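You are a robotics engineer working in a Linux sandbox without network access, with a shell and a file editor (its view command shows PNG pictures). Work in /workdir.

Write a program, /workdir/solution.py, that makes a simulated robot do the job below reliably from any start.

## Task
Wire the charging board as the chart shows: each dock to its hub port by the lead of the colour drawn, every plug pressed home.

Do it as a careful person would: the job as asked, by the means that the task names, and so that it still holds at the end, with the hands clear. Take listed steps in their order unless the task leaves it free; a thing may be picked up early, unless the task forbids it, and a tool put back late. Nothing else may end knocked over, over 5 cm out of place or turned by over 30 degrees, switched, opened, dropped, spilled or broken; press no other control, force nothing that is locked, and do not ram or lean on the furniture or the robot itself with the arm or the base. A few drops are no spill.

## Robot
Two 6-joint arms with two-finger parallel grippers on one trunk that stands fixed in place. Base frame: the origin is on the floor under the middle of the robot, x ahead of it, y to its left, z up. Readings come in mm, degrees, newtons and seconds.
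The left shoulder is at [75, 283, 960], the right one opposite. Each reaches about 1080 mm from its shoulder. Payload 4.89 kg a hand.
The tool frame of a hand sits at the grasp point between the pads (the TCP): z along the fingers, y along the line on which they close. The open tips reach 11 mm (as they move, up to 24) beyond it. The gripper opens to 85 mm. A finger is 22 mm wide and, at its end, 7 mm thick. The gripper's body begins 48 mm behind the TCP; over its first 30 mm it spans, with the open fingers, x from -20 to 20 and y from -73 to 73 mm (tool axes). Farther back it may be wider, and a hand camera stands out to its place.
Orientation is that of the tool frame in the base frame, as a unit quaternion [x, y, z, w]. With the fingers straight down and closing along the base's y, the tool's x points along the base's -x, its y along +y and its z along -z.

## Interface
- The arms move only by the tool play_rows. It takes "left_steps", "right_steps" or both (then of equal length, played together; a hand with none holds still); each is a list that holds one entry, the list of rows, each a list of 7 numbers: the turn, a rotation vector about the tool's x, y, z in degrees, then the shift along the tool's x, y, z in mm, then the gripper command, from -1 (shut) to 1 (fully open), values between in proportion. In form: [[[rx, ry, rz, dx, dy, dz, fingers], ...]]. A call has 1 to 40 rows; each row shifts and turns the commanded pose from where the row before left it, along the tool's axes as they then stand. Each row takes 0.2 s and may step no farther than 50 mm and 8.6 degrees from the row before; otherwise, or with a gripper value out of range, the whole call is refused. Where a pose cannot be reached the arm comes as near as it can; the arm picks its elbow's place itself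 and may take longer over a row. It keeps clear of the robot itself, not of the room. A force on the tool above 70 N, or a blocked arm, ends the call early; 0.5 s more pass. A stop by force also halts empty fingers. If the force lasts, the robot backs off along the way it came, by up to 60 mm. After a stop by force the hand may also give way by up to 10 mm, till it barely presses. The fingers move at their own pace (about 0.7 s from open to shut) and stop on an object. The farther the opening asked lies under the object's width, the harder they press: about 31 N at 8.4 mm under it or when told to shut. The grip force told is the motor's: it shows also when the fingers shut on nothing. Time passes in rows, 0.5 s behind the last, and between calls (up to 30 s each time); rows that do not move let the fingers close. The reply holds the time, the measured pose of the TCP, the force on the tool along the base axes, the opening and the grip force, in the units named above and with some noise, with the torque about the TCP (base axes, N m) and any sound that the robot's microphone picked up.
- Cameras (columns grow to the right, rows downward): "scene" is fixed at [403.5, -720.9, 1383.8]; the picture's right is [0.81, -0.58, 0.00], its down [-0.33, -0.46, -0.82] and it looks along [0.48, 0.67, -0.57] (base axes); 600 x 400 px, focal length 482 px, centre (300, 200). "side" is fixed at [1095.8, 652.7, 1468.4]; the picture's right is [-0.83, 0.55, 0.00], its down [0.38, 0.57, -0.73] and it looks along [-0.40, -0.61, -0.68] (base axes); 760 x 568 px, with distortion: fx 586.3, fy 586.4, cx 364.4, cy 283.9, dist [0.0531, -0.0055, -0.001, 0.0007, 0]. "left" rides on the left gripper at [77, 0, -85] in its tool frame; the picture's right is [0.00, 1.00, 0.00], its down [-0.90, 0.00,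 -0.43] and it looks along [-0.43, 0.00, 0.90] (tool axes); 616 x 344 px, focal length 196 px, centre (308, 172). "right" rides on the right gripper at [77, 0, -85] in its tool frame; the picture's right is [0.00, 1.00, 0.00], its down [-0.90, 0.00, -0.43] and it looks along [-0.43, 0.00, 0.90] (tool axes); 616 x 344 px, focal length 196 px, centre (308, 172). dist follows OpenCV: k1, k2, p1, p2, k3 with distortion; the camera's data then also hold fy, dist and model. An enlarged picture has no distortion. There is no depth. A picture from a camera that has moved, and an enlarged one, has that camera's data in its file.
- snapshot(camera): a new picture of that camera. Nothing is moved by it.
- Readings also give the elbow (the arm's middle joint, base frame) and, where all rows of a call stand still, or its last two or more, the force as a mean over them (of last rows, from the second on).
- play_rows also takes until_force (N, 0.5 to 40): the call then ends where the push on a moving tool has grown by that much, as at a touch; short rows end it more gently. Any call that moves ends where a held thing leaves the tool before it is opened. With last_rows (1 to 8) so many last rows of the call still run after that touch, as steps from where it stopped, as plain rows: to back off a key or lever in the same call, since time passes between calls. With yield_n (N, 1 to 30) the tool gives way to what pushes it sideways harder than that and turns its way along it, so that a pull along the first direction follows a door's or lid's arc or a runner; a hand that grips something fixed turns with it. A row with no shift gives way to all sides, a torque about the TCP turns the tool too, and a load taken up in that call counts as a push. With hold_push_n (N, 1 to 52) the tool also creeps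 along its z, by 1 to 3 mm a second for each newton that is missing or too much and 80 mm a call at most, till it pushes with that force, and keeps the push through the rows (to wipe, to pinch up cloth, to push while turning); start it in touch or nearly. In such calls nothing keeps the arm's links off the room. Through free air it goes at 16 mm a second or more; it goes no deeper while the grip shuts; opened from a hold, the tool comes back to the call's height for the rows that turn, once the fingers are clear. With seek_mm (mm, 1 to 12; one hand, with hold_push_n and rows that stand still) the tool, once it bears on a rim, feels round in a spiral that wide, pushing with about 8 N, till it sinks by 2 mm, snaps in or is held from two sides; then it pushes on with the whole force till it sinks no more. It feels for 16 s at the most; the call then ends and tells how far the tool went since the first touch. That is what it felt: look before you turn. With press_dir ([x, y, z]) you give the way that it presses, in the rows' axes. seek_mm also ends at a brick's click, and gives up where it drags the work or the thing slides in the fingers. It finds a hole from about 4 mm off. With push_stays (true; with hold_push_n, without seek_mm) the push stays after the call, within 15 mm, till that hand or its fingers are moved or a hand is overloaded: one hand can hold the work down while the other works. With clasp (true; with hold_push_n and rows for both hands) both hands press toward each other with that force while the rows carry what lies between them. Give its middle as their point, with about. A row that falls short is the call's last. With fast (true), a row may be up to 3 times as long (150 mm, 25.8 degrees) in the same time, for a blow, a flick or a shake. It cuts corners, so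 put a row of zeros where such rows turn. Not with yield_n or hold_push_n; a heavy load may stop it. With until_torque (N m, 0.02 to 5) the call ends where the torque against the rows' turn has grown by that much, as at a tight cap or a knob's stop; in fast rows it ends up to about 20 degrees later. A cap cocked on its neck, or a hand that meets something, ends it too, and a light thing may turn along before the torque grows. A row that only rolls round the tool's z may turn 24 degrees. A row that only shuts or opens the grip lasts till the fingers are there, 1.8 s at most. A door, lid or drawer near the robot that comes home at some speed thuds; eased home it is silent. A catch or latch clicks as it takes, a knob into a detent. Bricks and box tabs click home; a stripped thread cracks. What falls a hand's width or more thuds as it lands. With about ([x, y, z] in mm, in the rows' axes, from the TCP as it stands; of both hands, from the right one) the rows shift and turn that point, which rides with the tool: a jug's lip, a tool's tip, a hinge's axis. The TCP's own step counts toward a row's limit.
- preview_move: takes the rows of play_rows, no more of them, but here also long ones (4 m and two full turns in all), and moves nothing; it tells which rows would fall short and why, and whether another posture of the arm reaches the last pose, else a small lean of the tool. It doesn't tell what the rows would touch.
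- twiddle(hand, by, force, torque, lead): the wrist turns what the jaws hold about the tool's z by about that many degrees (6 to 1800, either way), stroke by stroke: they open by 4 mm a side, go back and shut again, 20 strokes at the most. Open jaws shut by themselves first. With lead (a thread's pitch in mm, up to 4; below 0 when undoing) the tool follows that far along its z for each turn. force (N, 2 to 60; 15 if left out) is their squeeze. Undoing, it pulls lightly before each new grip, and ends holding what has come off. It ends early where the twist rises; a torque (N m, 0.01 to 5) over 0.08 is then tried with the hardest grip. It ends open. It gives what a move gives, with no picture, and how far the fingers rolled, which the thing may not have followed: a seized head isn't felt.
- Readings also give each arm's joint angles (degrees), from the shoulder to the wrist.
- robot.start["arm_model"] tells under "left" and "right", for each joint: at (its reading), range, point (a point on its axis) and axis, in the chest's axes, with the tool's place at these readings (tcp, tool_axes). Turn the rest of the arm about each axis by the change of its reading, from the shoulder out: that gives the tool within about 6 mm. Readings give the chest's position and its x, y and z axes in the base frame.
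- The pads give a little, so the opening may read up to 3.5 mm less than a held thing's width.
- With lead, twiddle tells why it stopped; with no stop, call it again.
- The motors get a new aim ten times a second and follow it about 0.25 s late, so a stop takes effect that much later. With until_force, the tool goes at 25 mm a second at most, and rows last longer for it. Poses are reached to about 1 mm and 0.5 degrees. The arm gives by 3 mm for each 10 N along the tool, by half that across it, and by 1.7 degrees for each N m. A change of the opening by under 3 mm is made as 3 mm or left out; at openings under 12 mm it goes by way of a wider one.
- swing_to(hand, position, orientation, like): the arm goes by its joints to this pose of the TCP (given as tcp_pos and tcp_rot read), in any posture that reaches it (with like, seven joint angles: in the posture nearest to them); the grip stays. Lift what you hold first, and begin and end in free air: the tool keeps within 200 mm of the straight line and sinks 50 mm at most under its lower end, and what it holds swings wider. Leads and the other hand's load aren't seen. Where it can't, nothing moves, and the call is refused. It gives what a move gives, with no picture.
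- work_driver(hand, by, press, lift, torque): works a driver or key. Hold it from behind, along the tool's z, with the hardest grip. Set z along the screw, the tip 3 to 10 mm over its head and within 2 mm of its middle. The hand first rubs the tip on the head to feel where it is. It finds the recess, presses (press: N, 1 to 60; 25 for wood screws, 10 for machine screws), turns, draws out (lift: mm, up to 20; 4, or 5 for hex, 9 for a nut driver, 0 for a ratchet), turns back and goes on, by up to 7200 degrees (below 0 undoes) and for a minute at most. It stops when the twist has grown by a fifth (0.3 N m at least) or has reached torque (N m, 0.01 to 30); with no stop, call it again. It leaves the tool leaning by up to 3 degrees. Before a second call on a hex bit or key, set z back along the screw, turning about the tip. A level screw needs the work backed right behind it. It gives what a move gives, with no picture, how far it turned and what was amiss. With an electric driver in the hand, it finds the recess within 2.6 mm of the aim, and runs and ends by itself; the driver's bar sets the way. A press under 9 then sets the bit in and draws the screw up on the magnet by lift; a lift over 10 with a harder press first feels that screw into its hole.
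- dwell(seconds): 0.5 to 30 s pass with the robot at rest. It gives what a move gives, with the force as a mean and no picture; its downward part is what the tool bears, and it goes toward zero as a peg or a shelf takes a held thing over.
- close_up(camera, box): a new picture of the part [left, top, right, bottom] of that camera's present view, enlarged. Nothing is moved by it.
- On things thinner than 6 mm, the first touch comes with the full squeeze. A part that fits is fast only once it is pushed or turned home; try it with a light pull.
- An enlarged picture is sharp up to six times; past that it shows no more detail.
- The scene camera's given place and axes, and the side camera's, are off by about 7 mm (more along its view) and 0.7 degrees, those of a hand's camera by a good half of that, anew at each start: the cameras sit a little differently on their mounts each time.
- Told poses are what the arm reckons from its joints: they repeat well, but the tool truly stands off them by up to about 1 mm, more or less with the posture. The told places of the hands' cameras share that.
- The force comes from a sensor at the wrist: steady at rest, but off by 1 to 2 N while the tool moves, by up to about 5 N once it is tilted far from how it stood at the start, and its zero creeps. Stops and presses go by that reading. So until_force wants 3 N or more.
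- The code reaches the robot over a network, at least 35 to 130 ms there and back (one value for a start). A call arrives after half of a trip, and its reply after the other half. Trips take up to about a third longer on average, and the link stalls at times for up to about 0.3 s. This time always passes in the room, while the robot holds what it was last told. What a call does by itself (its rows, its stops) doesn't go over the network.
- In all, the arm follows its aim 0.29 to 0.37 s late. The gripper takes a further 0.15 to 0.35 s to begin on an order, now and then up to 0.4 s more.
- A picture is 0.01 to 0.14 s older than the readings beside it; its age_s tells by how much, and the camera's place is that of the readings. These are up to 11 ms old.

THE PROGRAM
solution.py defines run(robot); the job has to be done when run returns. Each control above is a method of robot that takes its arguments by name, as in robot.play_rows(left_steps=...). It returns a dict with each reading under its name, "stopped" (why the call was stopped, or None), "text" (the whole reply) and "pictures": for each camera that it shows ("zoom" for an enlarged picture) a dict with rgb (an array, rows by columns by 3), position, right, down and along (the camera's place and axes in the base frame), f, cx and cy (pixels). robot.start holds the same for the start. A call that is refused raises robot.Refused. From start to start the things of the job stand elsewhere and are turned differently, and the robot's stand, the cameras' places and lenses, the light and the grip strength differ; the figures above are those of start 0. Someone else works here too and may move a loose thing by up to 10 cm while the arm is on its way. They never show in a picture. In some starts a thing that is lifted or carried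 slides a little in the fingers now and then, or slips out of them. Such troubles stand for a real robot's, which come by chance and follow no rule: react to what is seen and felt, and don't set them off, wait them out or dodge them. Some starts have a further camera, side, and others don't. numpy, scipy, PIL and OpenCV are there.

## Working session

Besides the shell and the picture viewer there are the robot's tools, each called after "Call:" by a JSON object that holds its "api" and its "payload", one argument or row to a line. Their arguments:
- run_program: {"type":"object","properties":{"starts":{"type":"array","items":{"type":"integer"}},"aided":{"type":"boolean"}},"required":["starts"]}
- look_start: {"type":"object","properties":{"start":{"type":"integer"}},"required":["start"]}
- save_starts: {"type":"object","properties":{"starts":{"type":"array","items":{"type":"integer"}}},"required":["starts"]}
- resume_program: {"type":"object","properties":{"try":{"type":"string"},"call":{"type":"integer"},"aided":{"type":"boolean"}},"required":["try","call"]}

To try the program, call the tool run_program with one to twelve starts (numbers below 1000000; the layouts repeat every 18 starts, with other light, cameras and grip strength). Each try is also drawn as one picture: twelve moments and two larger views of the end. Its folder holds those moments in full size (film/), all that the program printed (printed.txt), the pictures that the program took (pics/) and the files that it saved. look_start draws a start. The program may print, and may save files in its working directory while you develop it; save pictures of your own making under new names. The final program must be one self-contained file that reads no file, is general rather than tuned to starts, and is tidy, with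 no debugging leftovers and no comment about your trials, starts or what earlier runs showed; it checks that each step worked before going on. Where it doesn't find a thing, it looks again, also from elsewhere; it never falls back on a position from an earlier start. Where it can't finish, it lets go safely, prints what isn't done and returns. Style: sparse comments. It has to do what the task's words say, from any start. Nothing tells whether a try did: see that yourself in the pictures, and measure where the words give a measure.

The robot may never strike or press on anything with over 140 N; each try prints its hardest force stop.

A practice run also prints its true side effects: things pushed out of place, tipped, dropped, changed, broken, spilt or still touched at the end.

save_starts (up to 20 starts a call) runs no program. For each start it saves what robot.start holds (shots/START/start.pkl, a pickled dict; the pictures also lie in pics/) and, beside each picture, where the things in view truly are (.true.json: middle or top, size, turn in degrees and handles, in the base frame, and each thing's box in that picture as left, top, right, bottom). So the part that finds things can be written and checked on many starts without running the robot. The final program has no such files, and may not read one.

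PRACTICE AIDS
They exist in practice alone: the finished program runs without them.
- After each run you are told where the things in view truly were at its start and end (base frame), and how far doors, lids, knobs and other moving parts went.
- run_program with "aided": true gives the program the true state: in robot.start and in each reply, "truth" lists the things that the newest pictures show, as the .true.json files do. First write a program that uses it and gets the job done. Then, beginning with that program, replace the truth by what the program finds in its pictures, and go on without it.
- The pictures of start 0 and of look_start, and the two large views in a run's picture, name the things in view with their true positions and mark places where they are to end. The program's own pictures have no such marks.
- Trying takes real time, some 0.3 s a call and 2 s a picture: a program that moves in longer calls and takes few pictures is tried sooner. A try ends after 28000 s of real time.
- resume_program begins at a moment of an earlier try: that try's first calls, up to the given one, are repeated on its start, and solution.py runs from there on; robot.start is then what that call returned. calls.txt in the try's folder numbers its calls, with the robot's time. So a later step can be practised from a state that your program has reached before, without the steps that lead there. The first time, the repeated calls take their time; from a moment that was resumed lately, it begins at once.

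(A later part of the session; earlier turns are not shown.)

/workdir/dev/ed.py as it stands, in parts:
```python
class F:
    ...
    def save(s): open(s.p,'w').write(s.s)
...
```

Call:
{"api": "run_program", "payload": {
  "starts": [504,505,506,507,508,509,510,511,512,513,518,521]
}}

```text
start 504: the program ran to its end; ended at 673 s after 276 calls; force stops 0; side effects: none; picture: runs/052_start504/film.png
truly, at the start (base frame, mm): red lead middle [642.0, -300.0, 742.0]; red plug middle [667.0, -205.0, 744.0], turned -27.0 degrees; red plug middle [704.0, -225.0, 744.0], turned -27.0 degrees; green lead middle [716.0, 262.0, 742.0]; green plug middle [666.0, 178.0, 744.0], turned 162.0 degrees; green plug middle [706.0, 165.0, 745.0], turned 162.0 degrees; blue lead middle [949.0, -366.0, 742.0]; blue plug middle [918.0, -273.0, 744.0], turned 6.0 degrees; blue plug middle [960.0, -270.0, 744.0], turned 6.0 degrees; orange lead middle [941.0, 329.0, 742.0]; orange plug middle [948.0, 231.0, 744.0], turned -163.0 degrees; orange plug middle [989.0, 243.0, 745.0], turned -163.0 degrees; purple lead middle [851.0, 318.0, 742.0]; purple plug middle [791.0, 241.0, 744.0], turned 155.0 degrees; purple plug middle [829.0, 224.0, 744.0], turned 155.0 degrees
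truly, at the end (base frame, mm): red lead middle [810.0, 79.0, 819.0]; red plug middle [764.0, 32.0, 796.0], turned 90.0 degrees; red plug middle [865.0, 150.0, 796.0], turned 90.0 degrees; green lead middle [832.0, 124.0, 828.0]; green plug middle [764.0, 74.0, 796.0], turned 90.0 degrees; green plug middle [865.0, 70.0, 796.0], turned -89.0 degrees; blue lead middle [848.0, -94.0, 836.0]; blue plug middle [764.0, -94.0, 796.0], turned 90.0 degrees; blue plug middle [865.0, -10.0, 796.0], turned -90.0 degrees; orange lead middle [837.0, -15.0, 821.0]; orange plug middle [764.0, -10.0, 796.0], turned 90.0 degrees; orange plug middle [865.0, -90.0, 796.0], turned 0.0 degrees; purple lead middle [806.0, -100.0, 835.0]; purple plug middle [764.0, -52.0, 796.0], turned 91.0 degrees; purple plug middle [865.0, -170.0, 796.0], turned 90.0 degrees
chart: red from dock 1 to port 2
chart: orange from dock 4 to port 3
chart: green from dock 2 to port 1
chart: blue from dock 3 to port 5
chart: purple from dock 5 to port 4
all leads are home

start 505: the program ran to its end; ended at 666 s after 294 calls; force stops 0; side effects: none; picture: runs/052_start505/film.png
truly, at the start (base frame, mm): red lead middle [560.0, -244.0, 742.0]; red plug middle [540.0, -149.0, 744.0], turned -1.0 degrees; red plug middle [582.0, -150.0, 744.0], turned -1.0 degrees; green lead middle [533.0, 316.0, 743.0]; green plug middle [568.0, 225.0, 744.0], turned -144.0 degrees; green plug middle [602.0, 250.0, 745.0], turned -144.0 degrees; blue lead middle [795.0, -277.0, 742.0]; blue plug middle [810.0, -181.0, 744.0], turned -22.0 degrees; blue plug middle [849.0, -197.0, 744.0], turned -22.0 degrees; orange lead middle [828.0, 443.0, 742.0]; orange plug middle [804.0, 348.0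, 744.0], turned 178.0 degrees; orange plug middle [846.0, 347.0, 745.0], turned 178.0 degrees; purple lead middle [578.0, 400.0, 742.0]; purple plug middle [555.0, 305.0, 744.0], turned 179.0 degrees; purple plug middle [597.0, 305.0, 744.0], turned 179.0 degrees
truly, at the end (base frame, mm): red lead middle [701.0, 204.0, 816.0]; red plug middle [664.0, 132.0, 796.0], turned 90.0 degrees; red plug middle [765.0, 250.0, 796.0], turned 90.0 degrees; green lead middle [712.0, 198.0, 804.0]; green plug middle [664.0, 174.0, 796.0], turned -91.0 degrees; green plug middle [765.0, 170.0, 796.0], turned 0.0 degrees; blue lead middle [748.0, 6.0, 835.0]; blue plug middle [664.0, 6.0, 796.0], turned 90.0 degrees; blue plug middle [765.0, 90.0, 796.0], turned -90.0 degrees; orange lead middle [736.0, 84.0, 821.0]; orange plug middle [664.0, 90.0, 796.0], turned 90.0 degrees; orange plug middle [765.0, 10.0, 796.0], turned 1.0 degrees; purple lead middle [706.0, 1.0, 835.0]; purple plug middle [664.0, 48.0, 796.0], turned 90.0 degrees; purple plug middle [765.0, -70.0, 796.0], turned 89.0 degrees
chart: red from dock 1 to port 2
chart: orange from dock 4 to port 3
chart: green from dock 2 to port 1
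chart: blue from dock 3 to port 5
chart: purple from dock 5 to port 4
all leads are home

start 506: the program ran to its end; ended at 634 s after 270 calls; force stops 0; side effects: none; picture: runs/052_start506/film.png
truly, at the start (base frame, mm): red lead middle [628.0, -293.0, 742.0]; red plug middle [625.0, -196.0, 744.0], turned -11.0 degrees; red plug middle [666.0, -204.0, 744.0], turned -11.0 degrees; green lead middle [643.0, 378.0, 742.0]; green plug middle [590.0, 296.0, 744.0], turned 159.0 degrees; green plug middle [629.0, 281.0, 745.0], turned 159.0 degrees; blue lead middle [911.0, -311.0, 742.0]; blue plug middle [891.0, -216.0, 744.0], turned -1.0 degrees; blue plug middle [933.0, -217.0, 744.0], turned -1.0 degrees; orange lead middle [864.0, 371.0, 742.0]; orange plug middle [851.0, 274.0, 744.0], turned -175.0 degrees; orange plug middle [893.0, 277.0, 745.0], turned -175.0 degrees; purple lead middle [730.0, 372.0, 742.0]; purple plug middle [674.0, 292.0, 744.0], turned 158.0 degrees; purple plug middle [713.0, 277.0, 744.0], turned 157.0 degrees
truly, at the end (base frame, mm): red lead middle [749.0, 131.0, 827.0]; red plug middle [714.0, 82.0, 796.0], turned 90.0 degrees; red plug middle [815.0, 200.0, 796.0], turned 90.0 degrees; green lead middle [765.0, 129.0, 880.0]; green plug middle [714.0, 124.0, 796.0], turned -90.0 degrees; green plug middle [815.0, 120.0, 796.0], turned 0.0 degrees; blue lead middle [798.0, -44.0, 835.0]; blue plug middle [714.0, -44.0, 796.0], turned 90.0 degrees; blue plug middle [815.0, 40.0, 796.0], turned -90.0 degrees; orange lead middle [786.0, 34.0, 822.0]; orange plug middle [714.0, 40.0, 796.0], turned 90.0 degrees; orange plug middle [815.0, -41.0, 796.0], turned 0.0 degrees; purple lead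 middle [756.0, -50.0, 836.0]; purple plug middle [714.0, -2.0, 796.0], turned 90.0 degrees; purple plug middle [815.0, -120.0, 796.0], turned 90.0 degrees
chart: red from dock 1 to port 2
chart: orange from dock 4 to port 3
chart: green from dock 2 to port 1
chart: blue from dock 3 to port 5
chart: purple from dock 5 to port 4
all leads are home

start 507: the program ran to its end; ended at 711 s after 287 calls; force stops 0; side effects: none; picture: runs/052_start507/film.png
truly, at the start (base frame, mm): red lead middle [601.0, -283.0, 742.0]; red plug middle [602.0, -186.0, 744.0], turned -13.0 degrees; red plug middle [643.0, -196.0, 744.0], turned -13.0 degrees; green lead middle [596.0, 408.0, 742.0]; green plug middle [635.0, 318.0, 744.0], turned -144.0 degrees; green plug middle [669.0, 342.0, 745.0], turned -144.0 degrees; blue lead middle [690.0, -281.0, 742.0]; blue plug middle [728.0, -191.0, 744.0], turned -36.0 degrees; blue plug middle [762.0, -216.0, 744.0], turned -36.0 degrees; orange lead middle [988.0, 393.0, 742.0]; orange plug middle [917.0, 326.0, 744.0], turned 145.0 degrees; orange plug middle [951.0, 302.0, 745.0], turned 145.0 degrees; purple lead middle [775.0, 376.0, 742.0]; purple plug middle [800.0, 281.0, 744.0], turned -153.0 degrees; purple plug middle [837.0, 301.0, 744.0], turned -153.0 degrees
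truly, at the end (base frame, mm): red lead middle [751.0, 130.0, 826.0]; red plug middle [714.0, 82.0, 796.0], turned 89.0 degrees; red plug middle [815.0, 200.0, 796.0], turned 89.0 degrees; green lead middle [767.0, 131.0, 879.0]; green plug middle [715.0, 124.0, 796.0], turned -90.0 degrees; green plug middle [815.0, 120.0, 796.0], turned 0.0 degrees; blue lead middle [797.0, -45.0, 835.0]; blue plug middle [714.0, -44.0, 796.0], turned 90.0 degrees; blue plug middle [814.0, 40.0, 797.0], turned -91.0 degrees; orange lead middle [741.0, -27.0, 855.0]; orange plug middle [714.0, 40.0, 796.0], turned 90.0 degrees; orange plug middle [815.0, -40.0, 796.0], turned 0.0 degrees; purple lead middle [748.0, -54.0, 827.0]; purple plug middle [714.0, -2.0, 796.0], turned 90.0 degrees; purple plug middle [815.0, -121.0, 796.0], turned 91.0 degrees
chart: red from dock 1 to port 2
chart: orange from dock 4 to port 3
chart: green from dock 2 to port 1
chart: blue from dock 3 to port 5
chart: purple from dock 5 to port 4
all leads are home

start 508: the program ran to its end; ended at 633 s after 271 calls; force stops 0; side effects: none; picture: runs/052_start508/film.png
truly, at the start (base frame, mm): red lead middle [587.0, -376.0, 742.0]; red plug middle [549.0, -287.0, 744.0], turned 10.0 degrees; red plug middle [590.0, -279.0, 744.0], turned 10.0 degrees; green lead middle [547.0, 373.0, 742.0]; green plug middle [573.0, 278.0, 744.0], turned -153.0 degrees; green plug middle [610.0, 297.0, 745.0], turned -153.0 degrees; blue lead middle [752.0, -374.0, 742.0]; blue plug middle [706.0, -288.0, 744.0], turned 15.0 degrees; blue plug middle [747.0, -277.0, 744.0], turned 15.0 degrees; orange lead middle [912.0, 315.0, 742.0]; orange plug middle [910.0, 217.0, 744.0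], turned -169.0 degrees; orange plug middle [952.0, 225.0, 745.0], turned -169.0 degrees; purple lead middle [778.0, 326.0, 742.0]; purple plug middle [764.0, 230.0, 744.0], turned -176.0 degrees; purple plug middle [806.0, 233.0, 744.0], turned -176.0 degrees
truly, at the end (base frame, mm): red lead middle [700.0, 81.0, 827.0]; red plug middle [664.0, 32.0, 796.0], turned 89.0 degrees; red plug middle [765.0, 150.0, 796.0], turned 90.0 degrees; green lead middle [714.0, 90.0, 877.0]; green plug middle [664.0, 74.0, 796.0], turned -91.0 degrees; green plug middle [765.0, 70.0, 796.0], turned 1.0 degrees; blue lead middle [747.0, -94.0, 836.0]; blue plug middle [664.0, -94.0, 796.0], turned 90.0 degrees; blue plug middle [765.0, -10.0, 796.0], turned -89.0 degrees; orange lead middle [736.0, -14.0, 823.0]; orange plug middle [664.0, -10.0, 796.0], turned 91.0 degrees; orange plug middle [765.0, -90.0, 796.0], turned 0.0 degrees; purple lead middle [707.0, -100.0, 835.0]; purple plug middle [664.0, -52.0, 796.0], turned 91.0 degrees; purple plug middle [765.0, -170.0, 796.0], turned 90.0 degrees
chart: red from dock 1 to port 2
chart: orange from dock 4 to port 3
chart: green from dock 2 to port 1
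chart: blue from dock 3 to port 5
chart: purple from dock 5 to port 4
all leads are home

start 509: the program ran to its end; ended at 654 s after 289 calls; force stops 0; side effects: none; picture: runs/052_start509/film.png
truly, at the start (base frame, mm): red lead middle [568.0, -448.0, 742.0]; red plug middle [586.0, -352.0, 744.0], turned -24.0 degrees; red plug middle [625.0, -370.0, 744.0], turned -24.0 degrees; green lead middle [585.0, 331.0, 742.0]; green plug middle [562.0, 236.0, 744.0], turned 178.0 degrees; green plug middle [604.0, 234.0, 745.0], turned 178.0 degrees; blue lead middle [756.0, -416.0, 742.0]; blue plug middle [711.0, -330.0, 744.0], turned 15.0 degrees; blue plug middle [752.0, -319.0, 744.0], turned 15.0 degrees; orange lead middle [903.0, 261.0, 742.0]; orange plug middle [837.0, 189.0, 744.0], turned 150.0 degrees; orange plug middle [873.0, 168.0, 745.0], turned 149.0 degrees; purple lead middle [769.0, 267.0, 742.0]; purple plug middle [733.0, 177.0, 744.0], turned 170.0 degrees; purple plug middle [774.0, 170.0, 744.0], turned 170.0 degrees
truly, at the end (base frame, mm): red lead middle [699.0, 32.0, 827.0]; red plug middle [664.0, -18.0, 796.0], turned 90.0 degrees; red plug middle [765.0, 100.0, 796.0], turned 90.0 degrees; green lead middle [713.0, 44.0, 874.0]; green plug middle [664.0, 24.0, 796.0], turned -89.0 degrees; green plug middle [765.0, 20.0, 796.0], turned 1.0 degrees; blue lead middle [748.0, -144.0, 835.0]; blue plug middle [664.0, -144.0, 796.0], turned 90.0 degrees; blue plug middle [765.0, -60.0, 796.0], turned -89.0 degrees; orange lead middle [736.0, -65.0, 821.0]; orange plug middle [664.0, -60.0, 796.0], turned 91.0 degrees; orange plug middle [765.0, -140.0, 796.0], turned 1.0 degrees; purple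 lead middle [707.0, -149.0, 835.0]; purple plug middle [664.0, -102.0, 796.0], turned 90.0 degrees; purple plug middle [765.0, -220.0, 796.0], turned 90.0 degrees
chart: red from dock 1 to port 2
chart: orange from dock 4 to port 3
chart: green from dock 2 to port 1
chart: blue from dock 3 to port 5
chart: purple from dock 5 to port 4
all leads are home

start 510: the program ran to its end; ended at 653 s after 270 calls; force stops 0; side effects: none; picture: runs/052_start510/film.png
truly, at the start (base frame, mm): red lead middle [659.0, -455.0, 742.0]; red plug middle [650.0, -357.0, 744.0], turned -8.0 degrees; red plug middle [692.0, -363.0, 744.0], turned -8.0 degrees; green lead middle [584.0, 321.0, 742.0]; green plug middle [594.0, 223.0, 744.0], turned -162.0 degrees; green plug middle [634.0, 236.0, 745.0], turned -162.0 degrees; blue lead middle [786.0, -430.0, 742.0]; blue plug middle [781.0, -333.0, 744.0], turned -10.0 degrees; blue plug middle [822.0, -340.0, 744.0], turned -10.0 degrees; orange lead middle [955.0, 265.0, 742.0]; orange plug middle [897.0, 187.0, 744.0], turned 156.0 degrees; orange plug middle [935.0, 169.0, 745.0], turned 156.0 degrees; purple lead middle [831.0, 267.0, 742.0]; purple plug middle [808.0, 172.0, 744.0], turned 179.0 degrees; purple plug middle [850.0, 171.0, 744.0], turned 179.0 degrees
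truly, at the end (base frame, mm): red lead middle [750.0, 32.0, 827.0]; red plug middle [714.0, -18.0, 796.0], turned 90.0 degrees; red plug middle [815.0, 100.0, 796.0], turned 90.0 degrees; green lead middle [766.0, 33.0, 879.0]; green plug middle [715.0, 24.0, 796.0], turned -90.0 degrees; green plug middle [815.0, 20.0, 796.0], turned 0.0 degrees; blue lead middle [798.0, -144.0, 835.0]; blue plug middle [714.0, -144.0, 796.0], turned 90.0 degrees; blue plug middle [815.0, -60.0, 796.0], turned -90.0 degrees; orange lead middle [786.0, -64.0, 824.0]; orange plug middle [714.0, -60.0, 796.0], turned 90.0 degrees; orange plug middle [815.0, -140.0, 796.0], turned 0.0 degrees; purple lead middle [756.0, -150.0, 834.0]; purple plug middle [714.0, -102.0, 796.0], turned 90.0 degrees; purple plug middle [815.0, -220.0, 796.0], turned 90.0 degrees
chart: red from dock 1 to port 2
chart: orange from dock 4 to port 3
chart: green from dock 2 to port 1
chart: blue from dock 3 to port 5
chart: purple from dock 5 to port 4
all leads are home

start 511: the program ran to its end; ended at 1001 s after 409 calls; force stops 0; side effects: none; picture: runs/052_start511/film.png
truly, at the start (base frame, mm): red lead middle [581.0, -422.0, 742.0]; red plug middle [598.0, -325.0, 744.0], turned -23.0 degrees; red plug middle [637.0, -342.0, 744.0], turned -23.0 degrees; green lead middle [542.0, 251.0, 742.0]; green plug middle [554.0, 154.0, 744.0], turned -161.0 degrees; green plug middle [593.0, 168.0, 745.0], turned -161.0 degrees; blue lead middle [911.0, -392.0, 742.0]; blue plug middle [846.0, -319.0, 744.0], turned 29.0 degrees; blue plug middle [883.0, -299.0, 744.0], turned 29.0 degrees; orange lead middle [854.0, 270.0, 742.0]; orange plug middle [841.0,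 173.0, 744.0], turned -176.0 degrees; orange plug middle [883.0, 176.0, 745.0], turned -176.0 degrees; purple lead middle [665.0, 273.0, 742.0]; purple plug middle [678.0, 176.0, 744.0], turned -160.0 degrees; purple plug middle [717.0, 191.0, 744.0], turned -160.0 degrees
truly, at the end (base frame, mm): red lead middle [699.0, 33.0, 827.0]; red plug middle [664.0, -18.0, 796.0], turned 90.0 degrees; red plug middle [765.0, 100.0, 796.0], turned 89.0 degrees; green lead middle [715.0, 34.0, 879.0]; green plug middle [664.0, 24.0, 796.0], turned -90.0 degrees; green plug middle [765.0, 20.0, 796.0], turned 0.0 degrees; blue lead middle [746.0, -130.0, 816.0]; blue plug middle [664.0, -144.0, 796.0], turned -91.0 degrees; blue plug middle [765.0, -60.0, 796.0], turned -90.0 degrees; orange lead middle [736.0, -64.0, 825.0]; orange plug middle [664.0, -60.0, 796.0], turned 90.0 degrees; orange plug middle [765.0, -140.0, 796.0], turned 0.0 degrees; purple lead middle [706.0, -149.0, 836.0]; purple plug middle [664.0, -102.0, 796.0], turned 90.0 degrees; purple plug middle [765.0, -220.0, 796.0], turned 90.0 degrees
chart: red from dock 1 to port 2
chart: orange from dock 4 to port 3
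chart: green from dock 2 to port 1
chart: blue from dock 3 to port 5
chart: purple from dock 5 to port 4
the blue plug needs a new grip
the loose blue plug hangs the wrong way round
the blue plug is not where it was
all leads are home

start 512: the program ran to its end; ended at 670 s after 284 calls; force stops 0; side effects: none; picture: runs/052_start512/film.png
truly, at the start (base frame, mm): red lead middle [679.0, -324.0, 742.0]; red plug middle [659.0, -227.0, 744.0], turned 0.0 degrees; red plug middle [701.0, -231.0, 744.0], turned -1.0 degrees; green lead middle [612.0, 347.0, 742.0]; green plug middle [566.0, 260.0, 744.0], turned 164.0 degrees; green plug middle [606.0, 248.0, 745.0], turned 164.0 degrees; blue lead middle [757.0, -371.0, 742.0]; blue plug middle [762.0, -273.0, 744.0], turned -13.0 degrees; blue plug middle [797.0, -285.0, 744.0], turned -15.0 degrees; orange lead middle [816.0, 405.0, 743.0]; orange plug middle [843.0, 307.0, 744.0], turned -158.0 degrees; orange plug middle [860.0, 326.0, 745.0], turned -165.0 degrees; purple lead middle [769.0, 409.0, 743.0]; purple plug middle [719.0, 332.0, 744.0], turned 169.0 degrees; purple plug middle [763.0, 306.0, 744.0], turned 166.0 degrees
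truly, at the end (base frame, mm): red lead middle [706.0, 129.0, 834.0]; red plug middle [664.0, 82.0, 796.0], turned 90.0 degrees; red plug middle [765.0, 200.0, 796.0], turned 90.0 degrees; green lead middle [733.0, 174.0, 827.0]; green plug middle [664.0, 124.0, 796.0], turned 90.0 degrees; green plug middle [765.0, 120.0, 796.0], turned -90.0 degrees; blue lead middle [748.0, -44.0, 833.0]; blue plug middle [664.0, -44.0, 796.0], turned 90.0 degrees; blue plug middle [765.0, 40.0, 796.0], turned -90.0 degrees; orange lead middle [732.0, 27.0, 839.0]; orange plug middle [664.0, 40.0, 796.0], turned -91.0 degrees; orange plug middle [765.0, -40.0, 796.0], turned 90.0 degrees; purple lead middle [706.0, -49.0, 834.0]; purple plug middle [664.0, -2.0, 796.0], turned 90.0 degrees; purple plug middle [765.0, -120.0, 796.0], turned 91.0 degrees
chart: red from dock 1 to port 2
chart: orange from dock 4 to port 3
chart: green from dock 2 to port 1
chart: blue from dock 3 to port 5
chart: purple from dock 5 to port 4
the fingers have closed to 0.0 mm, not on the orange plug
all leads are home

start 513: the program ran to its end; ended at 796 s after 342 calls; force stops 0; side effects: none; picture: runs/052_start513/film.png
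truly, at the start (base frame, mm): red lead middle [556.0, -484.0, 742.0]; red plug middle [504.0, -402.0, 744.0], turned 19.0 degrees; red plug middle [544.0, -388.0, 744.0], turned 19.0 degrees; green lead middle [503.0, 135.0, 746.0]; green plug middle [456.0, 50.0, 744.0], turned 160.0 degrees; green plug middle [496.0, 36.0, 745.0], turned 160.0 degrees; blue lead middle [672.0, -449.0, 742.0]; blue plug middle [683.0, -352.0, 744.0], turned -19.0 degrees; blue plug middle [722.0, -367.0, 744.0], turned -19.0 degrees; orange lead middle [793.0, 169.0, 742.0]; orange plug middle [794.0, 71.0, 744.0], turned -167.0 degrees; orange plug middle [835.0, 80.0, 745.0], turned -167.0 degrees; purple lead middle [525.0, 225.0, 742.0]; purple plug middle [532.0, 128.0, 744.0], turned -163.0 degrees; purple plug middle [572.0, 141.0, 744.0], turned -163.0 degrees
truly, at the end (base frame, mm): red lead middle [612.0, -20.0, 815.0]; red plug middle [564.0, -68.0, 796.0], turned 90.0 degrees; red plug middle [665.0, 50.0, 796.0], turned 90.0 degrees; green lead middle [619.0, 17.0, 814.0]; green plug middle [565.0, -26.0, 796.0], turned 90.0 degrees; green plug middle [664.0, -31.0, 796.0], turned 3.0 degrees; blue lead middle [648.0, -194.0, 832.0]; blue plug middle [564.0, -194.0, 796.0], turned 90.0 degrees; blue plug middle [665.0, -110.0, 796.0], turned -90.0 degrees; orange lead middle [636.0, -124.0, 842.0]; orange plug middle [565.0, -110.0, 796.0], turned -90.0 degrees; orange plug middle [665.0, -190.0, 796.0], turned 90.0 degrees; purple lead middle [608.0, -199.0, 834.0]; purple plug middle [564.0, -152.0, 796.0], turned 90.0 degrees; purple plug middle [665.0, -270.0, 796.0], turned 90.0 degrees
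chart: red from dock 1 to port 2
chart: orange from dock 4 to port 3
chart: green from dock 2 to port 1
chart: blue from dock 3 to port 5
chart: purple from dock 5 to port 4
the fingers have met something
the green plug needs a new grip
all leads are home

start 518: the program ran to its end; ended at 1090 s after 446 calls; force stops 0; side effects: none; picture: runs/052_start518/film.png
truly, at the start (base frame, mm): red lead middle [516.0, -296.0, 742.0]; red plug middle [544.0, -203.0, 744.0], turned -29.0 degrees; red plug middle [581.0, -223.0, 744.0], turned -29.0 degrees; green lead middle [466.0, 479.0, 743.0]; green plug middle [480.0, 383.0, 745.0], turned -161.0 degrees; green plug middle [512.0, 392.0, 745.0], turned -163.0 degrees; blue lead middle [820.0, -256.0, 742.0]; blue plug middle [765.0, -176.0, 744.0], turned 22.0 degrees; blue plug middle [804.0, -160.0, 744.0], turned 22.0 degrees; orange lead middle [699.0, 497.0, 742.0]; orange plug middle [733.0, 405.0, 744.0], turned -147.0 degrees; orange plug middle [768.0, 428.0, 745.0], turned -147.0 degrees; purple lead middle [493.0, 419.0, 743.0]; purple plug middle [534.0, 332.0, 744.0], turned -148.0 degrees; purple plug middle [567.0, 355.0, 744.0], turned -143.0 degrees
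truly, at the end (base frame, mm): red lead middle [649.0, 182.0, 826.0]; red plug middle [614.0, 132.0, 796.0], turned 90.0 degrees; red plug middle [715.0, 250.0, 796.0], turned 91.0 degrees; green lead middle [666.0, 155.0, 880.0]; green plug middle [614.0, 174.0, 796.0], turned -90.0 degrees; green plug middle [715.0, 170.0, 796.0], turned 0.0 degrees; blue lead middle [669.0, 29.0, 803.0]; blue plug middle [613.0, 6.0, 796.0], turned -89.0 degrees; blue plug middle [715.0, 90.0, 796.0], turned -90.0 degrees; orange lead middle [686.0, 85.0, 828.0]; orange plug middle [614.0, 90.0, 796.0], turned 90.0 degrees; orange plug middle [715.0, 10.0, 796.0], turned -1.0 degrees; purple lead middle [685.0, -5.0, 862.0]; purple plug middle [614.0, 48.0, 796.0], turned 91.0 degrees; purple plug middle [715.0, -70.0, 796.0], turned -91.0 degrees
chart: red from dock 1 to port 2
chart: orange from dock 4 to port 3
chart: green from dock 2 to port 1
chart: blue from dock 3 to port 5
chart: purple from dock 5 to port 4
the blue plug needs a new grip
the loose blue plug hangs the wrong way round
the green plug is not where it was
the purple plug needs a new grip
all leads are home

start 521: the program ran to its end; ended at 616 s after 271 calls; force stops 0; side effects: none; picture: runs/052_start521/film.png
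truly, at the start (base frame, mm): red lead middle [582.0, -394.0, 742.0]; red plug middle [543.0, -305.0, 744.0], turned 11.0 degrees; red plug middle [584.0, -297.0, 744.0], turned 11.0 degrees; green lead middle [463.0, 305.0, 742.0]; green plug middle [460.0, 207.0, 744.0], turned -169.0 degrees; green plug middle [501.0, 215.0, 745.0], turned -169.0 degrees; blue lead middle [710.0, -382.0, 742.0]; blue plug middle [657.0, -300.0, 744.0], turned 20.0 degrees; blue plug middle [696.0, -286.0, 744.0], turned 20.0 degrees; orange lead middle [855.0, 242.0, 742.0]; orange plug middle [797.0, 163.0, 744.0], turned 156.0 degrees; orange plug middle [835.0, 146.0, 745.0], turned 156.0 degrees; purple lead middle [619.0, 386.0, 742.0]; purple plug middle [622.0, 289.0, 744.0], turned -165.0 degrees; purple plug middle [663.0, 300.0, 744.0], turned -165.0 degrees
truly, at the end (base frame, mm): red lead middle [599.0, 82.0, 827.0]; red plug middle [564.0, 32.0, 796.0], turned 90.0 degrees; red plug middle [665.0, 150.0, 796.0], turned 90.0 degrees; green lead middle [614.0, 89.0, 877.0]; green plug middle [564.0, 74.0, 796.0], turned -89.0 degrees; green plug middle [665.0, 70.0, 796.0], turned 1.0 degrees; blue lead middle [648.0, -94.0, 834.0]; blue plug middle [564.0, -94.0, 796.0], turned 90.0 degrees; blue plug middle [665.0, -10.0, 796.0], turned -90.0 degrees; orange lead middle [636.0, -15.0, 821.0]; orange plug middle [564.0, -10.0, 796.0], turned 90.0 degrees; orange plug middle [665.0, -90.0, 796.0], turned -1.0 degrees; purple lead middle [608.0, -99.0, 834.0]; purple plug middle [564.0, -52.0, 796.0], turned 90.0 degrees; purple plug middle [665.0, -170.0, 796.0], turned 89.0 degrees
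chart: red from dock 1 to port 2
chart: orange from dock 4 to port 3
chart: green from dock 2 to port 1
chart: blue from dock 3 to port 5
chart: purple from dock 5 to port 4
all leads are home
```

```bash
cd /workdir && ls -la solution.py && wc -l solution.py && python -c "import ast;ast.parse(open('solution.py').read());print('ok')" && grep -nE "open\(|pickle|truth|\.save\(|imwrite|debug|DEBUG|start [0-9]|run [0-9]" solution.py; grep -n "#" solution.py; ls runs | tail -14
```

```text
-rw-r--r-- 1 agent agent 79573 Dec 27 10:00 solution.py
1641 solution.py
ok
27:TIP = 24  # how far the nearly shut fingers reach past the tool frame
29:# hue, hue tolerance, least saturation
36:# table, board, hub, its lugs, docks, their fittings, chart ledge, chart:
37:# x from, x to, half width, top, slope of the near face
54:# ---------------------------------------------------------------- geometry
118:# ---------------------------------------------------------------- pictures
314:# ---------------------------------------------------------------- plugs in pictures
387:    play = np.append(play, 0.4)  # the last unknown is how far the colour bleeds
517:# ---------------------------------------------------------------- arms
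519:# x, y, z, radius of spheres that cover the hand behind the fingers (tool frame)
522:# heights of travel over the hub: a hand tied to a lead, an empty hand, a hand with a lead hanging from it
524:SLACK = 255  # how far apart the two ends of a cord may safely be
810:# ---------------------------------------------------------------- the job
812:PATIENCE = 6  # setbacks with one lead before the others get their turn
813:ENOUGH_SOCKETS = 8  # more than can match when the board is taken to lie a port or two aside
815:BESIDE = 210  # how far to the side the board ends
816:OFFER = 200  # how high over the hub a hanging plug is offered
817:DROOP = (65, 307)  # how far behind and below the held plug the other one hangs
818:PITCHES = ((55, 55), (0, 55), (-40, 55), (0, 0), (-40, 0))  # of a plug being lifted: half way up, at the top
819:ARCH = 170  # how high over the hub the wired cords stand
820:# yaw, distance, radius and height of the looks at a hanging plug
824:# how far a plug may be from where it is reckoned (plug frame: three shifts, three turns)
959:    # ------------------------------------------------------------ board and chart
1023:    # ------------------------------------------------------------ finding leads
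1094:    # ------------------------------------------------------------ where the hands stand at a socket
1137:    # ------------------------------------------------------------ taking plugs
1413:    # ------------------------------------------------------------ plugging
1461:            self.push(arm, 15, 18)  # wedged in the mouth of the socket
1490:                self.regrip(arm, 2)  # another cord may be caught under the fingers
051_start482
051_start486
052_start504
052_start505
052_start506
052_start507
052_start508
052_start509
052_start510
052_start511
052_start512
052_start513
052_start518
052_start521
```

View /workdir/runs/052_start507/film.png

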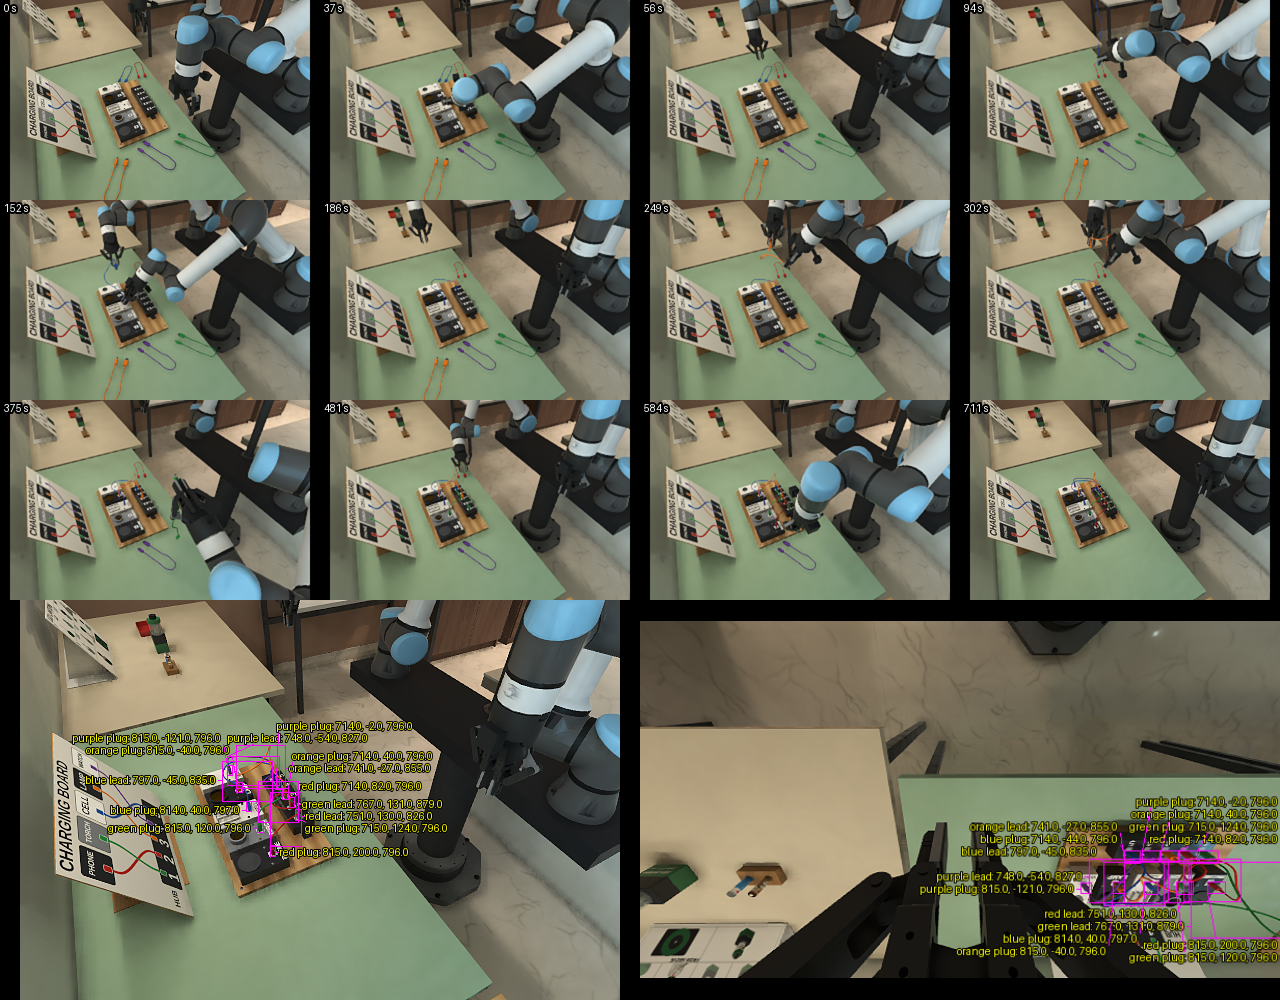

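```bash
cd /workdir && ls runs/052_start507 runs/052_start507/film; ls runs/052_start507/pics | tail -30; cat runs/052_start507/printed.txt; wc -l runs/052_start507/calls.txt; tail -5 runs/052_start507/calls.txt | cut -c1-250
```

```text
runs/052_start507:
calls.txt
film
film.png
pics
printed.txt
solution.py

runs/052_start507/film:
00_0s.png
01_37s.png
02_56s.png
03_94s.png
04_152s.png
05_186s.png
06_249s.png
07_302s.png
08_375s.png
09_481s.png
10_584s.png
11_711s.png
273_zoom.json
273_zoom.png
275_zoom.json
275_zoom.png
279_zoom.json
279_zoom.png
285_zoom.json
285_zoom.png
287_zoom.json
287_zoom.png
290_zoom.json
290_zoom.png
293_zoom.json
293_zoom.png
297_zoom.json
297_zoom.png
298_zoom.json
298_zoom.png
309_zoom.json
309_zoom.png
310_zoom.json
310_zoom.png
319_zoom.json
319_zoom.png
321_zoom.json
321_zoom.png
323_zoom.json
323_zoom.png
325_zoom.json
325_zoom.png
chart: red from dock 1 to port 2
chart: orange from dock 4 to port 3
chart: green from dock 2 to port 1
chart: blue from dock 3 to port 5
chart: purple from dock 5 to port 4
all leads are home
287 runs/052_start507/calls.txt
283 706.0 s play_rows
284 706.1 s close_up
285 707.9 s play_rows
286 707.9 s close_up
287 711.0 s play_rows
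```

```bash
cd /workdir && sed -n 1405,1641p solution.py
```

```text
                if all(self.gap({arm: tool}) > 10 for tool in way):
                    break
            self.bring(arm, way[0], HIGH)
            self.glide(arm, *way[1:], step=25)
            self.push(arm, self.gap({arm: arm.aim}) - 3, 4)
            lead.spot, lead.searches = place(self.board, [x, -430 * arm.side, TABLE]), 0
        self.let_go(arm)

    # ------------------------------------------------------------ plugging

    def sight_in(self, arm):
        """Measure the held plug against the socket below it, with the cameras of both hands."""
        end, other = arm.hold.end, self.other(arm)
        own = self.look(arm, place(arm.board, end.socket + 28 * Z), 34)
        anchor(own, arm.board, end, 3)
        side = self.look(other, place(other.board, end.socket + 20 * Z), 34)
        side.pose = arm.board @ inv(other.board) @ side.pose
        anchor(side, arm.board, end, 6)
        if not self.check_grip(arm, CARRIED, [own, side]):
            self.check_grip(arm, SLID, [own])

    def plug_in(self, arm):
        hold = arm.hold
        end, stance = hold.end, self.stance(arm, hold.end, hold.kind, hold.grip)
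        home = seat(arm, end, stance.yaw)
        hover = shift((end.kind.metal + 14) * Z) @ home
        hold.doubtful = stance.watch is None
        if self.other(arm).hold:
            self.go_abreast()
        self.approach(arm, hover @ inv(hold.grip), stance)
        for width in (3, 4, 5):
            self.sight_in(arm)
            if not arm.hold.fit_to_start:
                break
            if self.start_plug(arm, home, width, failed=width > 3) and self.press_home(arm, stance.yaw):
                end.state = HOME
                return self.let_go(arm, rising=end is hold.lead.dock)
            self.glide(arm, shift(10 * Z) @ arm.aim, hover @ inv(arm.hold.grip), step=8)
        arm.hold.doubtful = True
        end.failed_yaws.append(stance.yaw)
        raise Setback(f"the {hold.lead.colour} plug needs a new grip")

    @staticmethod
    def depth(arm):
        return -place(inv(arm.board) @ arm.tool, arm.hold.tip)[2]

    def start_plug(self, arm, home, width, failed):
        """Put the tip gently into the socket, feeling for it if it lands on the rim; True if it is in."""
        hold, enough = arm.hold, 0.27 * arm.hold.kind.metal
        self.sounds.discard("snap")
        touch = shift(hold.kind.metal * Z) @ home @ inv(hold.grip)
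        self.push(arm, 22, 11, 0.7 * self.lower(arm, touch, hold.tip, [9, 4]))
        if failed or self.depth(arm) < enough:
            self.seek(arm, width)
        tip = place(inv(arm.board) @ arm.tool, hold.tip) - hold.end.socket
        if failed and 1.5 < -tip[2] < enough and norm(tip[:2]) < 2:
            self.push(arm, 15, 18)  # wedged in the mouth of the socket
        return enough <= self.depth(arm) < hold.kind.metal + 4

    def regrip(self, arm, higher=0):
        """Take a better hold of a plug whose tip is in its socket."""
        hold, arm.hold = arm.hold, None
        plug, hold.end.state = arm.tool @ hold.grip, STARTED
        self.grip(arm, hold.kind.width + 7)
        self.close_in(arm, shift(higher * Z) @ plug @ grasp(hold.kind, SLANT), 5)
        self.close_on(arm, hold.lead, hold.end, hold.kind, plug, SLID)
        hold.end.state = LOOSE

    def press(self, arm):
        """Push till the plug sinks no more."""
        self.push(arm, 24, 22)
        for force in (24, 28):
            before = self.depth(arm)
            self.push(arm, 24, force)
            if self.depth(arm) - before < 0.4 or self.depth(arm) > arm.hold.kind.metal:
                break

    def press_home(self, arm, yaw):
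        """True if the plug is then heard or seen to be home."""
        lead, end = arm.hold.lead, arm.hold.end
        if not arm.hold.fit_to_press:
            self.regrip(arm)
        self.press(arm)
        if "snap" in self.sounds:
            if self.depth(arm) < end.kind.metal - 0.35:
                self.regrip(arm, 2)  # another cord may be caught under the fingers
                self.press(arm)
            return True
        seen = self.standing(self.look(arm, seat(arm, end)[:3, 3], 30), arm, lead, end, yaw)
        return seen is not None and -2 < seen[0] < 0.8 and seen[1] < 3

    @staticmethod
    def standing(view, arm, lead, end, yaw=0):
        """How far a plug stands out of its socket (endless if that is empty) and leans; None if neither shows."""
        home, front, kind = seat(arm, end, yaw), end.kind.length / 2, end.sides(yaw)
        plug, score = refit([view], lead.colour, kind, home, STANDING, arm.tool if arm.hold else None, front)
        if score > 0.35 and coverage(view, lead.colour, kind, plug) > 0.7:
            return front - place(inv(home) @ plug, front * X)[0], abs(rotvec(home, plug)[2])
        return (np.inf, 0) if find_socket(view, arm.board, end.socket, end.kind, 3)[1] > 0.85 else None

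    def take_standing(self, arm, lead, end, stance):
        kind, home = end.sides(stance.yaw), seat(arm, end, stance.yaw)
        arm.spread = kind.width + 13
        self.approach(arm, home @ grasp(kind, SLANT) @ shift(-35 * Z), stance)
        proud, _ = self.standing(self.look(arm, home[:3, 3], 32), arm, lead, end, stance.yaw) or (0, 0)
        if proud > kind.metal:
            end.state = LOOSE
            raise Setback(f"the {lead.colour} plug is not in its socket")
        plug = shift(max(proud, 0) * Z) @ home
        self.close_in(arm, plug @ grasp(kind, SLANT), 12)
        self.close_on(arm, lead, end, kind, plug, SLID)

    def press_again(self, lead, end):
        """Set a plug upright in its socket and press it down."""
        arm = min(self.arms, key=lambda arm: self.stance(arm, end).cost)
        self.take_standing(arm, lead, end, self.stance(arm, end)._replace(watch=self.resting(self.other(arm))))
        self.push(arm, 15, 22)
        end.state = HOME
        self.let_go(arm, rising=end is lead.dock)

    def unplug(self, lead, end):
        """Take a plug out again, to put it in anew or so that the other end can be taken hanging."""
        arm = min((arm for arm in self.arms if not arm.hold), key=lambda arm: self.share_cost(arm, lead, end))
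        self.take_standing(arm, lead, end, self.stance(arm, end))
        end.state = LOOSE
        lead.setbacks += 1
        self.glide(arm, shift(18 * Z) @ arm.aim, step=5)
        self.sounds.discard("pop")
        self.check_grip(arm, (4, *SLID[1:]))

    def step(self, lead):
        holders = [arm for arm in self.arms if arm.hold]
        poor = [arm for arm in holders if not arm.hold.fit_to_start]
        started = [end for end in lead.ends if end.state == STARTED]
        home = [end for end in lead.ends if end.state == HOME]
        if len(holders) == 2 and poor:
            self.let_hang(poor[0])
        elif len(holders) == 2:
            self.plug_in(next(arm for arm in holders if arm.hold.end is lead.dock))
        elif started and started[0].doubts == 1 and len(started + home) == 2:
            self.press_again(lead, started[0])
        elif started:
            self.unplug(lead, started[0])
        elif home and holders and not poor:
            self.plug_in(holders[0])
        elif home:
            self.unplug(lead, home[0])
        elif holders and holders[0].hold.offers < 3:
            self.take_hanging(holders[0])
        elif holders:
            self.lay_down(holders[0])
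        else:
            self.pick_up(lead)

    def wire(self, lead):
        limit = lead.setbacks + PATIENCE
        for _ in range(25):
            if lead.done or lead.setbacks >= limit:
                break
            lead.setbacks += not attempt(self.step, lead)
        self.empty_hands()

    def empty_hands(self):
        for arm in sorted(self.arms, key=lambda arm: arm.aim[2, 3]):
            try:
                if arm.hold and self.other(arm).hold:
                    self.let_hang(arm)
                elif arm.hold:
                    self.lay_down(arm)
            except Setback:
                lower_first = arm.hold and not self.other(arm).hold
                arm.hold = None
                if lower_first:
                    self.push(arm, max(self.gap({arm: arm.aim}, strain=np.inf) - 5, 1), 4)
                self.grip(arm, 40)

    def inspect(self):
        """Look at every plug that should be home, from elsewhere if it doesn't show."""
        unsure = [(lead, end) for lead in self.leads for end in lead.ends if end.state != LOOSE]
        measured = {}
        for stance in ((0, 35), (30, 30), (-30, 30), (0, 15)):
            waiting = sorted(unsure, key=lambda pair: (-pair[1].socket[1] // 90, pair[1].socket[0]))
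            while waiting:
                first = waiting[0][1].socket
                group = [(lead, end) for lead, end in waiting
                         if end.socket[0] == first[0] and norm(end.socket - first) < 100]
                waiting = [pair for pair in waiting if pair not in group]
                point = place(self.board, np.mean([end.socket for _, end in group], axis=0) + 15 * Z)
                arm = self.nearer(point)
                arm.spread = 15
                if any(attempt(self.bring, arm, tool) for tool in self.viewpoints(arm, point, [stance], 330)):
                    view = self.look(arm, point, 50)
                    for lead, end in group:
                        seen = self.standing(view, arm, lead, end)
                        if seen is not None:
                            measured[end] = seen
                            unsure.remove((lead, end))
        for end, (proud, tilt) in measured.items():
            usual = np.clip(np.median([height for height, _ in measured.values()]), -0.6, 0.3)
            end.judge(proud - usual, tilt)
        for _, end in unsure:
            if "pop" in self.sounds:
                end.judge(2, 0)
        self.sounds.clear()

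    def wire_all(self):
        """Leads that lie on the board go first, then those for the inner docks: the hands work from outside."""
        for _ in range(14):
            waiting = [lead for lead in self.leads if not lead.done]
            if not waiting:
                return
            attempt(self.survey, [lead for lead in waiting if lead.loose and lead.setbacks < PATIENCE])
            self.wire(min(waiting, key=lambda lead: (
                lead.setbacks // PATIENCE, not self.in_the_way(lead), abs(lead.dock.socket[1]))))
            if "pop" in self.sounds or all(lead.done for lead in self.leads):
                attempt(self.inspect)

    def finish(self):
        self.empty_hands()
        attempt(self.travel, {arm: self.resting(arm) for arm in self.arms})
        for lead in self.leads:
            if not lead.done:
                print(f"not done: the {lead.colour} lead (hub plug {lead.hub.state}, dock plug {lead.dock.state})")
        if not self.leads:
            print("not done: no lead is wired")
        elif all(lead.done for lead in self.leads):
            print("all leads are home")


def run(robot):
    job = Job(robot)
    try:
        job.prepare()
        job.wire_all()
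    except Exception as trouble:
        print("giving up:", trouble)
    job.finish()
```

```bash
cd /workdir && cp solution.py dev/final_052.py && cmp solution.py runs/052_start507/solution.py && echo same && python - <<'E'
from PIL import Image
import glob
fs=sorted(glob.glob('runs/052_start507/pics/3[12]*_zoom.png'))[-5:]
print(fs)
ims=[Image.open(f).convert('RGB') for f in fs]
print([i.size for i in ims])
w=max(i.size[0] for i in ims);h=max(i.size[1] for i in ims)
o=Image.new('RGB',(w*3,h*2))
for k,i in enumerate(ims): o.paste(i,((k%3)*w,(k//3)*h))
o.save('/tmp/last507.png')
E
sed -n 1,110p runs/052_start507/calls.txt | cut -c1-140 | tail -85; sed -n 826,905p solution.py
```

```text
same
['runs/052_start507/pics/310_zoom.png', 'runs/052_start507/pics/319_zoom.png', 'runs/052_start507/pics/321_zoom.png', 'runs/052_start507/pics/323_zoom.png', 'runs/052_start507/pics/325_zoom.png']
[(616, 344), (616, 344), (616, 344), (616, 344), (616, 344)]
26 59.8 s play_rows
27 59.9 s close_up
28 68.0 s play_rows
29 68.1 s close_up
30 69.1 s play_rows
31 71.1 s play_rows
32 72.4 s play_rows
33 72.5 s close_up
34 78.8 s play_rows
35 80.4 s dwell
36 85.9 s play_rows
37 94.5 s dwell
38 94.6 s close_up
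39 96.9 s play_rows
40 97.0 s close_up
41 100.1 s play_rows
42 101.4 s play_rows
43 101.5 s close_up
44 102.9 s play_rows
45 104.4 s play_rows
46 104.5 s close_up
47 119.4 s play_rows
48 131.5 s play_rows
49 131.6 s close_up
50 131.7 s close_up
51 132.8 s play_rows
52 133.7 s play_rows
53 134.9 s play_rows
54 152.4 s play_rows
55 154.1 s play_rows
56 156.1 s play_rows
57 157.4 s play_rows
58 159.7 s play_rows
59 164.8 s play_rows
60 164.8 s close_up
61 164.9 s close_up
62 166.0 s play_rows
63 166.9 s play_rows
64 168.9 s play_rows
65 171.1 s play_rows
66 173.0 s play_rows
67 174.5 s play_rows
68 176.9 s play_rows
69 182.9 s play_rows
70 183.0 s close_up
71 186.3 s play_rows
72 186.4 s close_up
73 189.9 s play_rows
74 190.0 s close_up
75 190.1 s close_up
76 192.7 s play_rows
77 192.8 s close_up
78 197.3 s play_rows
79 197.3 s close_up
80 198.3 s play_rows
81 200.2 s play_rows
82 201.7 s play_rows
83 201.8 s close_up
84 207.2 s play_rows
85 208.8 s dwell
86 214.2 s play_rows
87 222.8 s dwell
88 222.9 s close_up
89 225.4 s play_rows
90 225.5 s close_up
91 229.7 s play_rows
92 231.0 s play_rows
93 231.1 s close_up
94 232.4 s play_rows
95 233.9 s play_rows
96 234.0 s close_up
97 249.1 s play_rows
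98 263.6 s play_rows
99 264.9 s play_rows
100 266.6 s play_rows
101 268.9 s play_rows
102 277.5 s dwell
103 277.6 s close_up
104 279.9 s play_rows
105 280.0 s close_up
106 282.1 s play_rows
107 283.4 s play_rows
108 283.4 s close_up
109 284.8 s play_rows
110 286.9 s play_rows
HANGING = (0.3, 4, 4, 6, 3, 4)
TWISTED = (0.3, 4, 4, 30, 3, 4)
PICKED = (2, 1.2, 0.15, 0.5, 2, 0.7)
LEVELLED = (0.3, 1.2, 3, 0.5, 4, 0.7)
SLID = (1, 1.2, 1.5, 0.5, 5, 0.7)
CARRIED = (2.5, 1.5, 3, 0.5, 14, 1)
STANDING = (4, 0.7, 0.2, 3, 3, 4)

LOOSE, STARTED, HOME = "loose", "started", "home"

Pick = namedtuple("Pick", "cost end slant kind plug offset opening")
Stance = namedtuple("Stance", "cost yaw watch")


class End:
    def __init__(self, kind, socket):
        self.kind, self.socket, self.state = kind, socket, LOOSE
        self.doubts = 0
        self.failed_yaws = []

    def sides(self, yaw):
        """What a hand at the socket, turned so far, has between its fingers."""
        return edgewise(self.kind) if yaw else self.kind

    def judge(self, proud, tilt):
        """A plug that has been seen to again may look a little worse before it is doubted again."""
        if max(proud / 0.9, tilt / (4.5 if self.kind == ROUND_PLUG else 3)) > 1 + 0.7 * self.doubts:
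            self.state = STARTED if proud < self.kind.metal - 2.5 else LOOSE
            self.doubts += 1


class Lead:
    def __init__(self, colour, hub, dock):
        self.colour, self.hub, self.dock = colour, hub, dock
        self.ends = (hub, dock)
        self.spot = None
        self.picks = []
        self.searches = self.tries = self.stirs = self.setbacks = 0

    @property
    def done(self):
        return all(end.state == HOME for end in self.ends)

    @property
    def loose(self):
        return all(end.state == LOOSE for end in self.ends)

    def end_with(self, kind):
        return self.hub if kind == HUB_PLUG else self.dock

    def opposite(self, end):
        return self.dock if end is self.hub else self.hub


class Hold:
    """A plug in the fingers; `kind.width` is what lies between them, `grip` its pose in the tool frame."""

    def __init__(self, lead, end, kind, grip):
        self.lead, self.end, self.kind, self.grip = lead, end, kind, grip
        self.doubtful = self.askew = False
        self.offers = 0

    @property
    def tip(self):
        return place(self.grip, (self.kind.length / 2 + self.kind.metal) * X)

    @property
    def slant(self):
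        return np.degrees(np.arctan2(self.grip[0, 0], self.grip[2, 0]))

    @property
    def overhang(self):
        """How far the fingers reach past the front of the body."""
        return place(inv(self.grip), [11, 0, TIP])[0] - self.kind.length / 2

    @property
    def fit_to_start(self):
        return (not self.doubtful and not self.askew and self.kind not in (CORD, edgewise(HUB_PLUG))
                and 10 < self.slant < 53 and self.overhang < self.kind.metal - 5)
```

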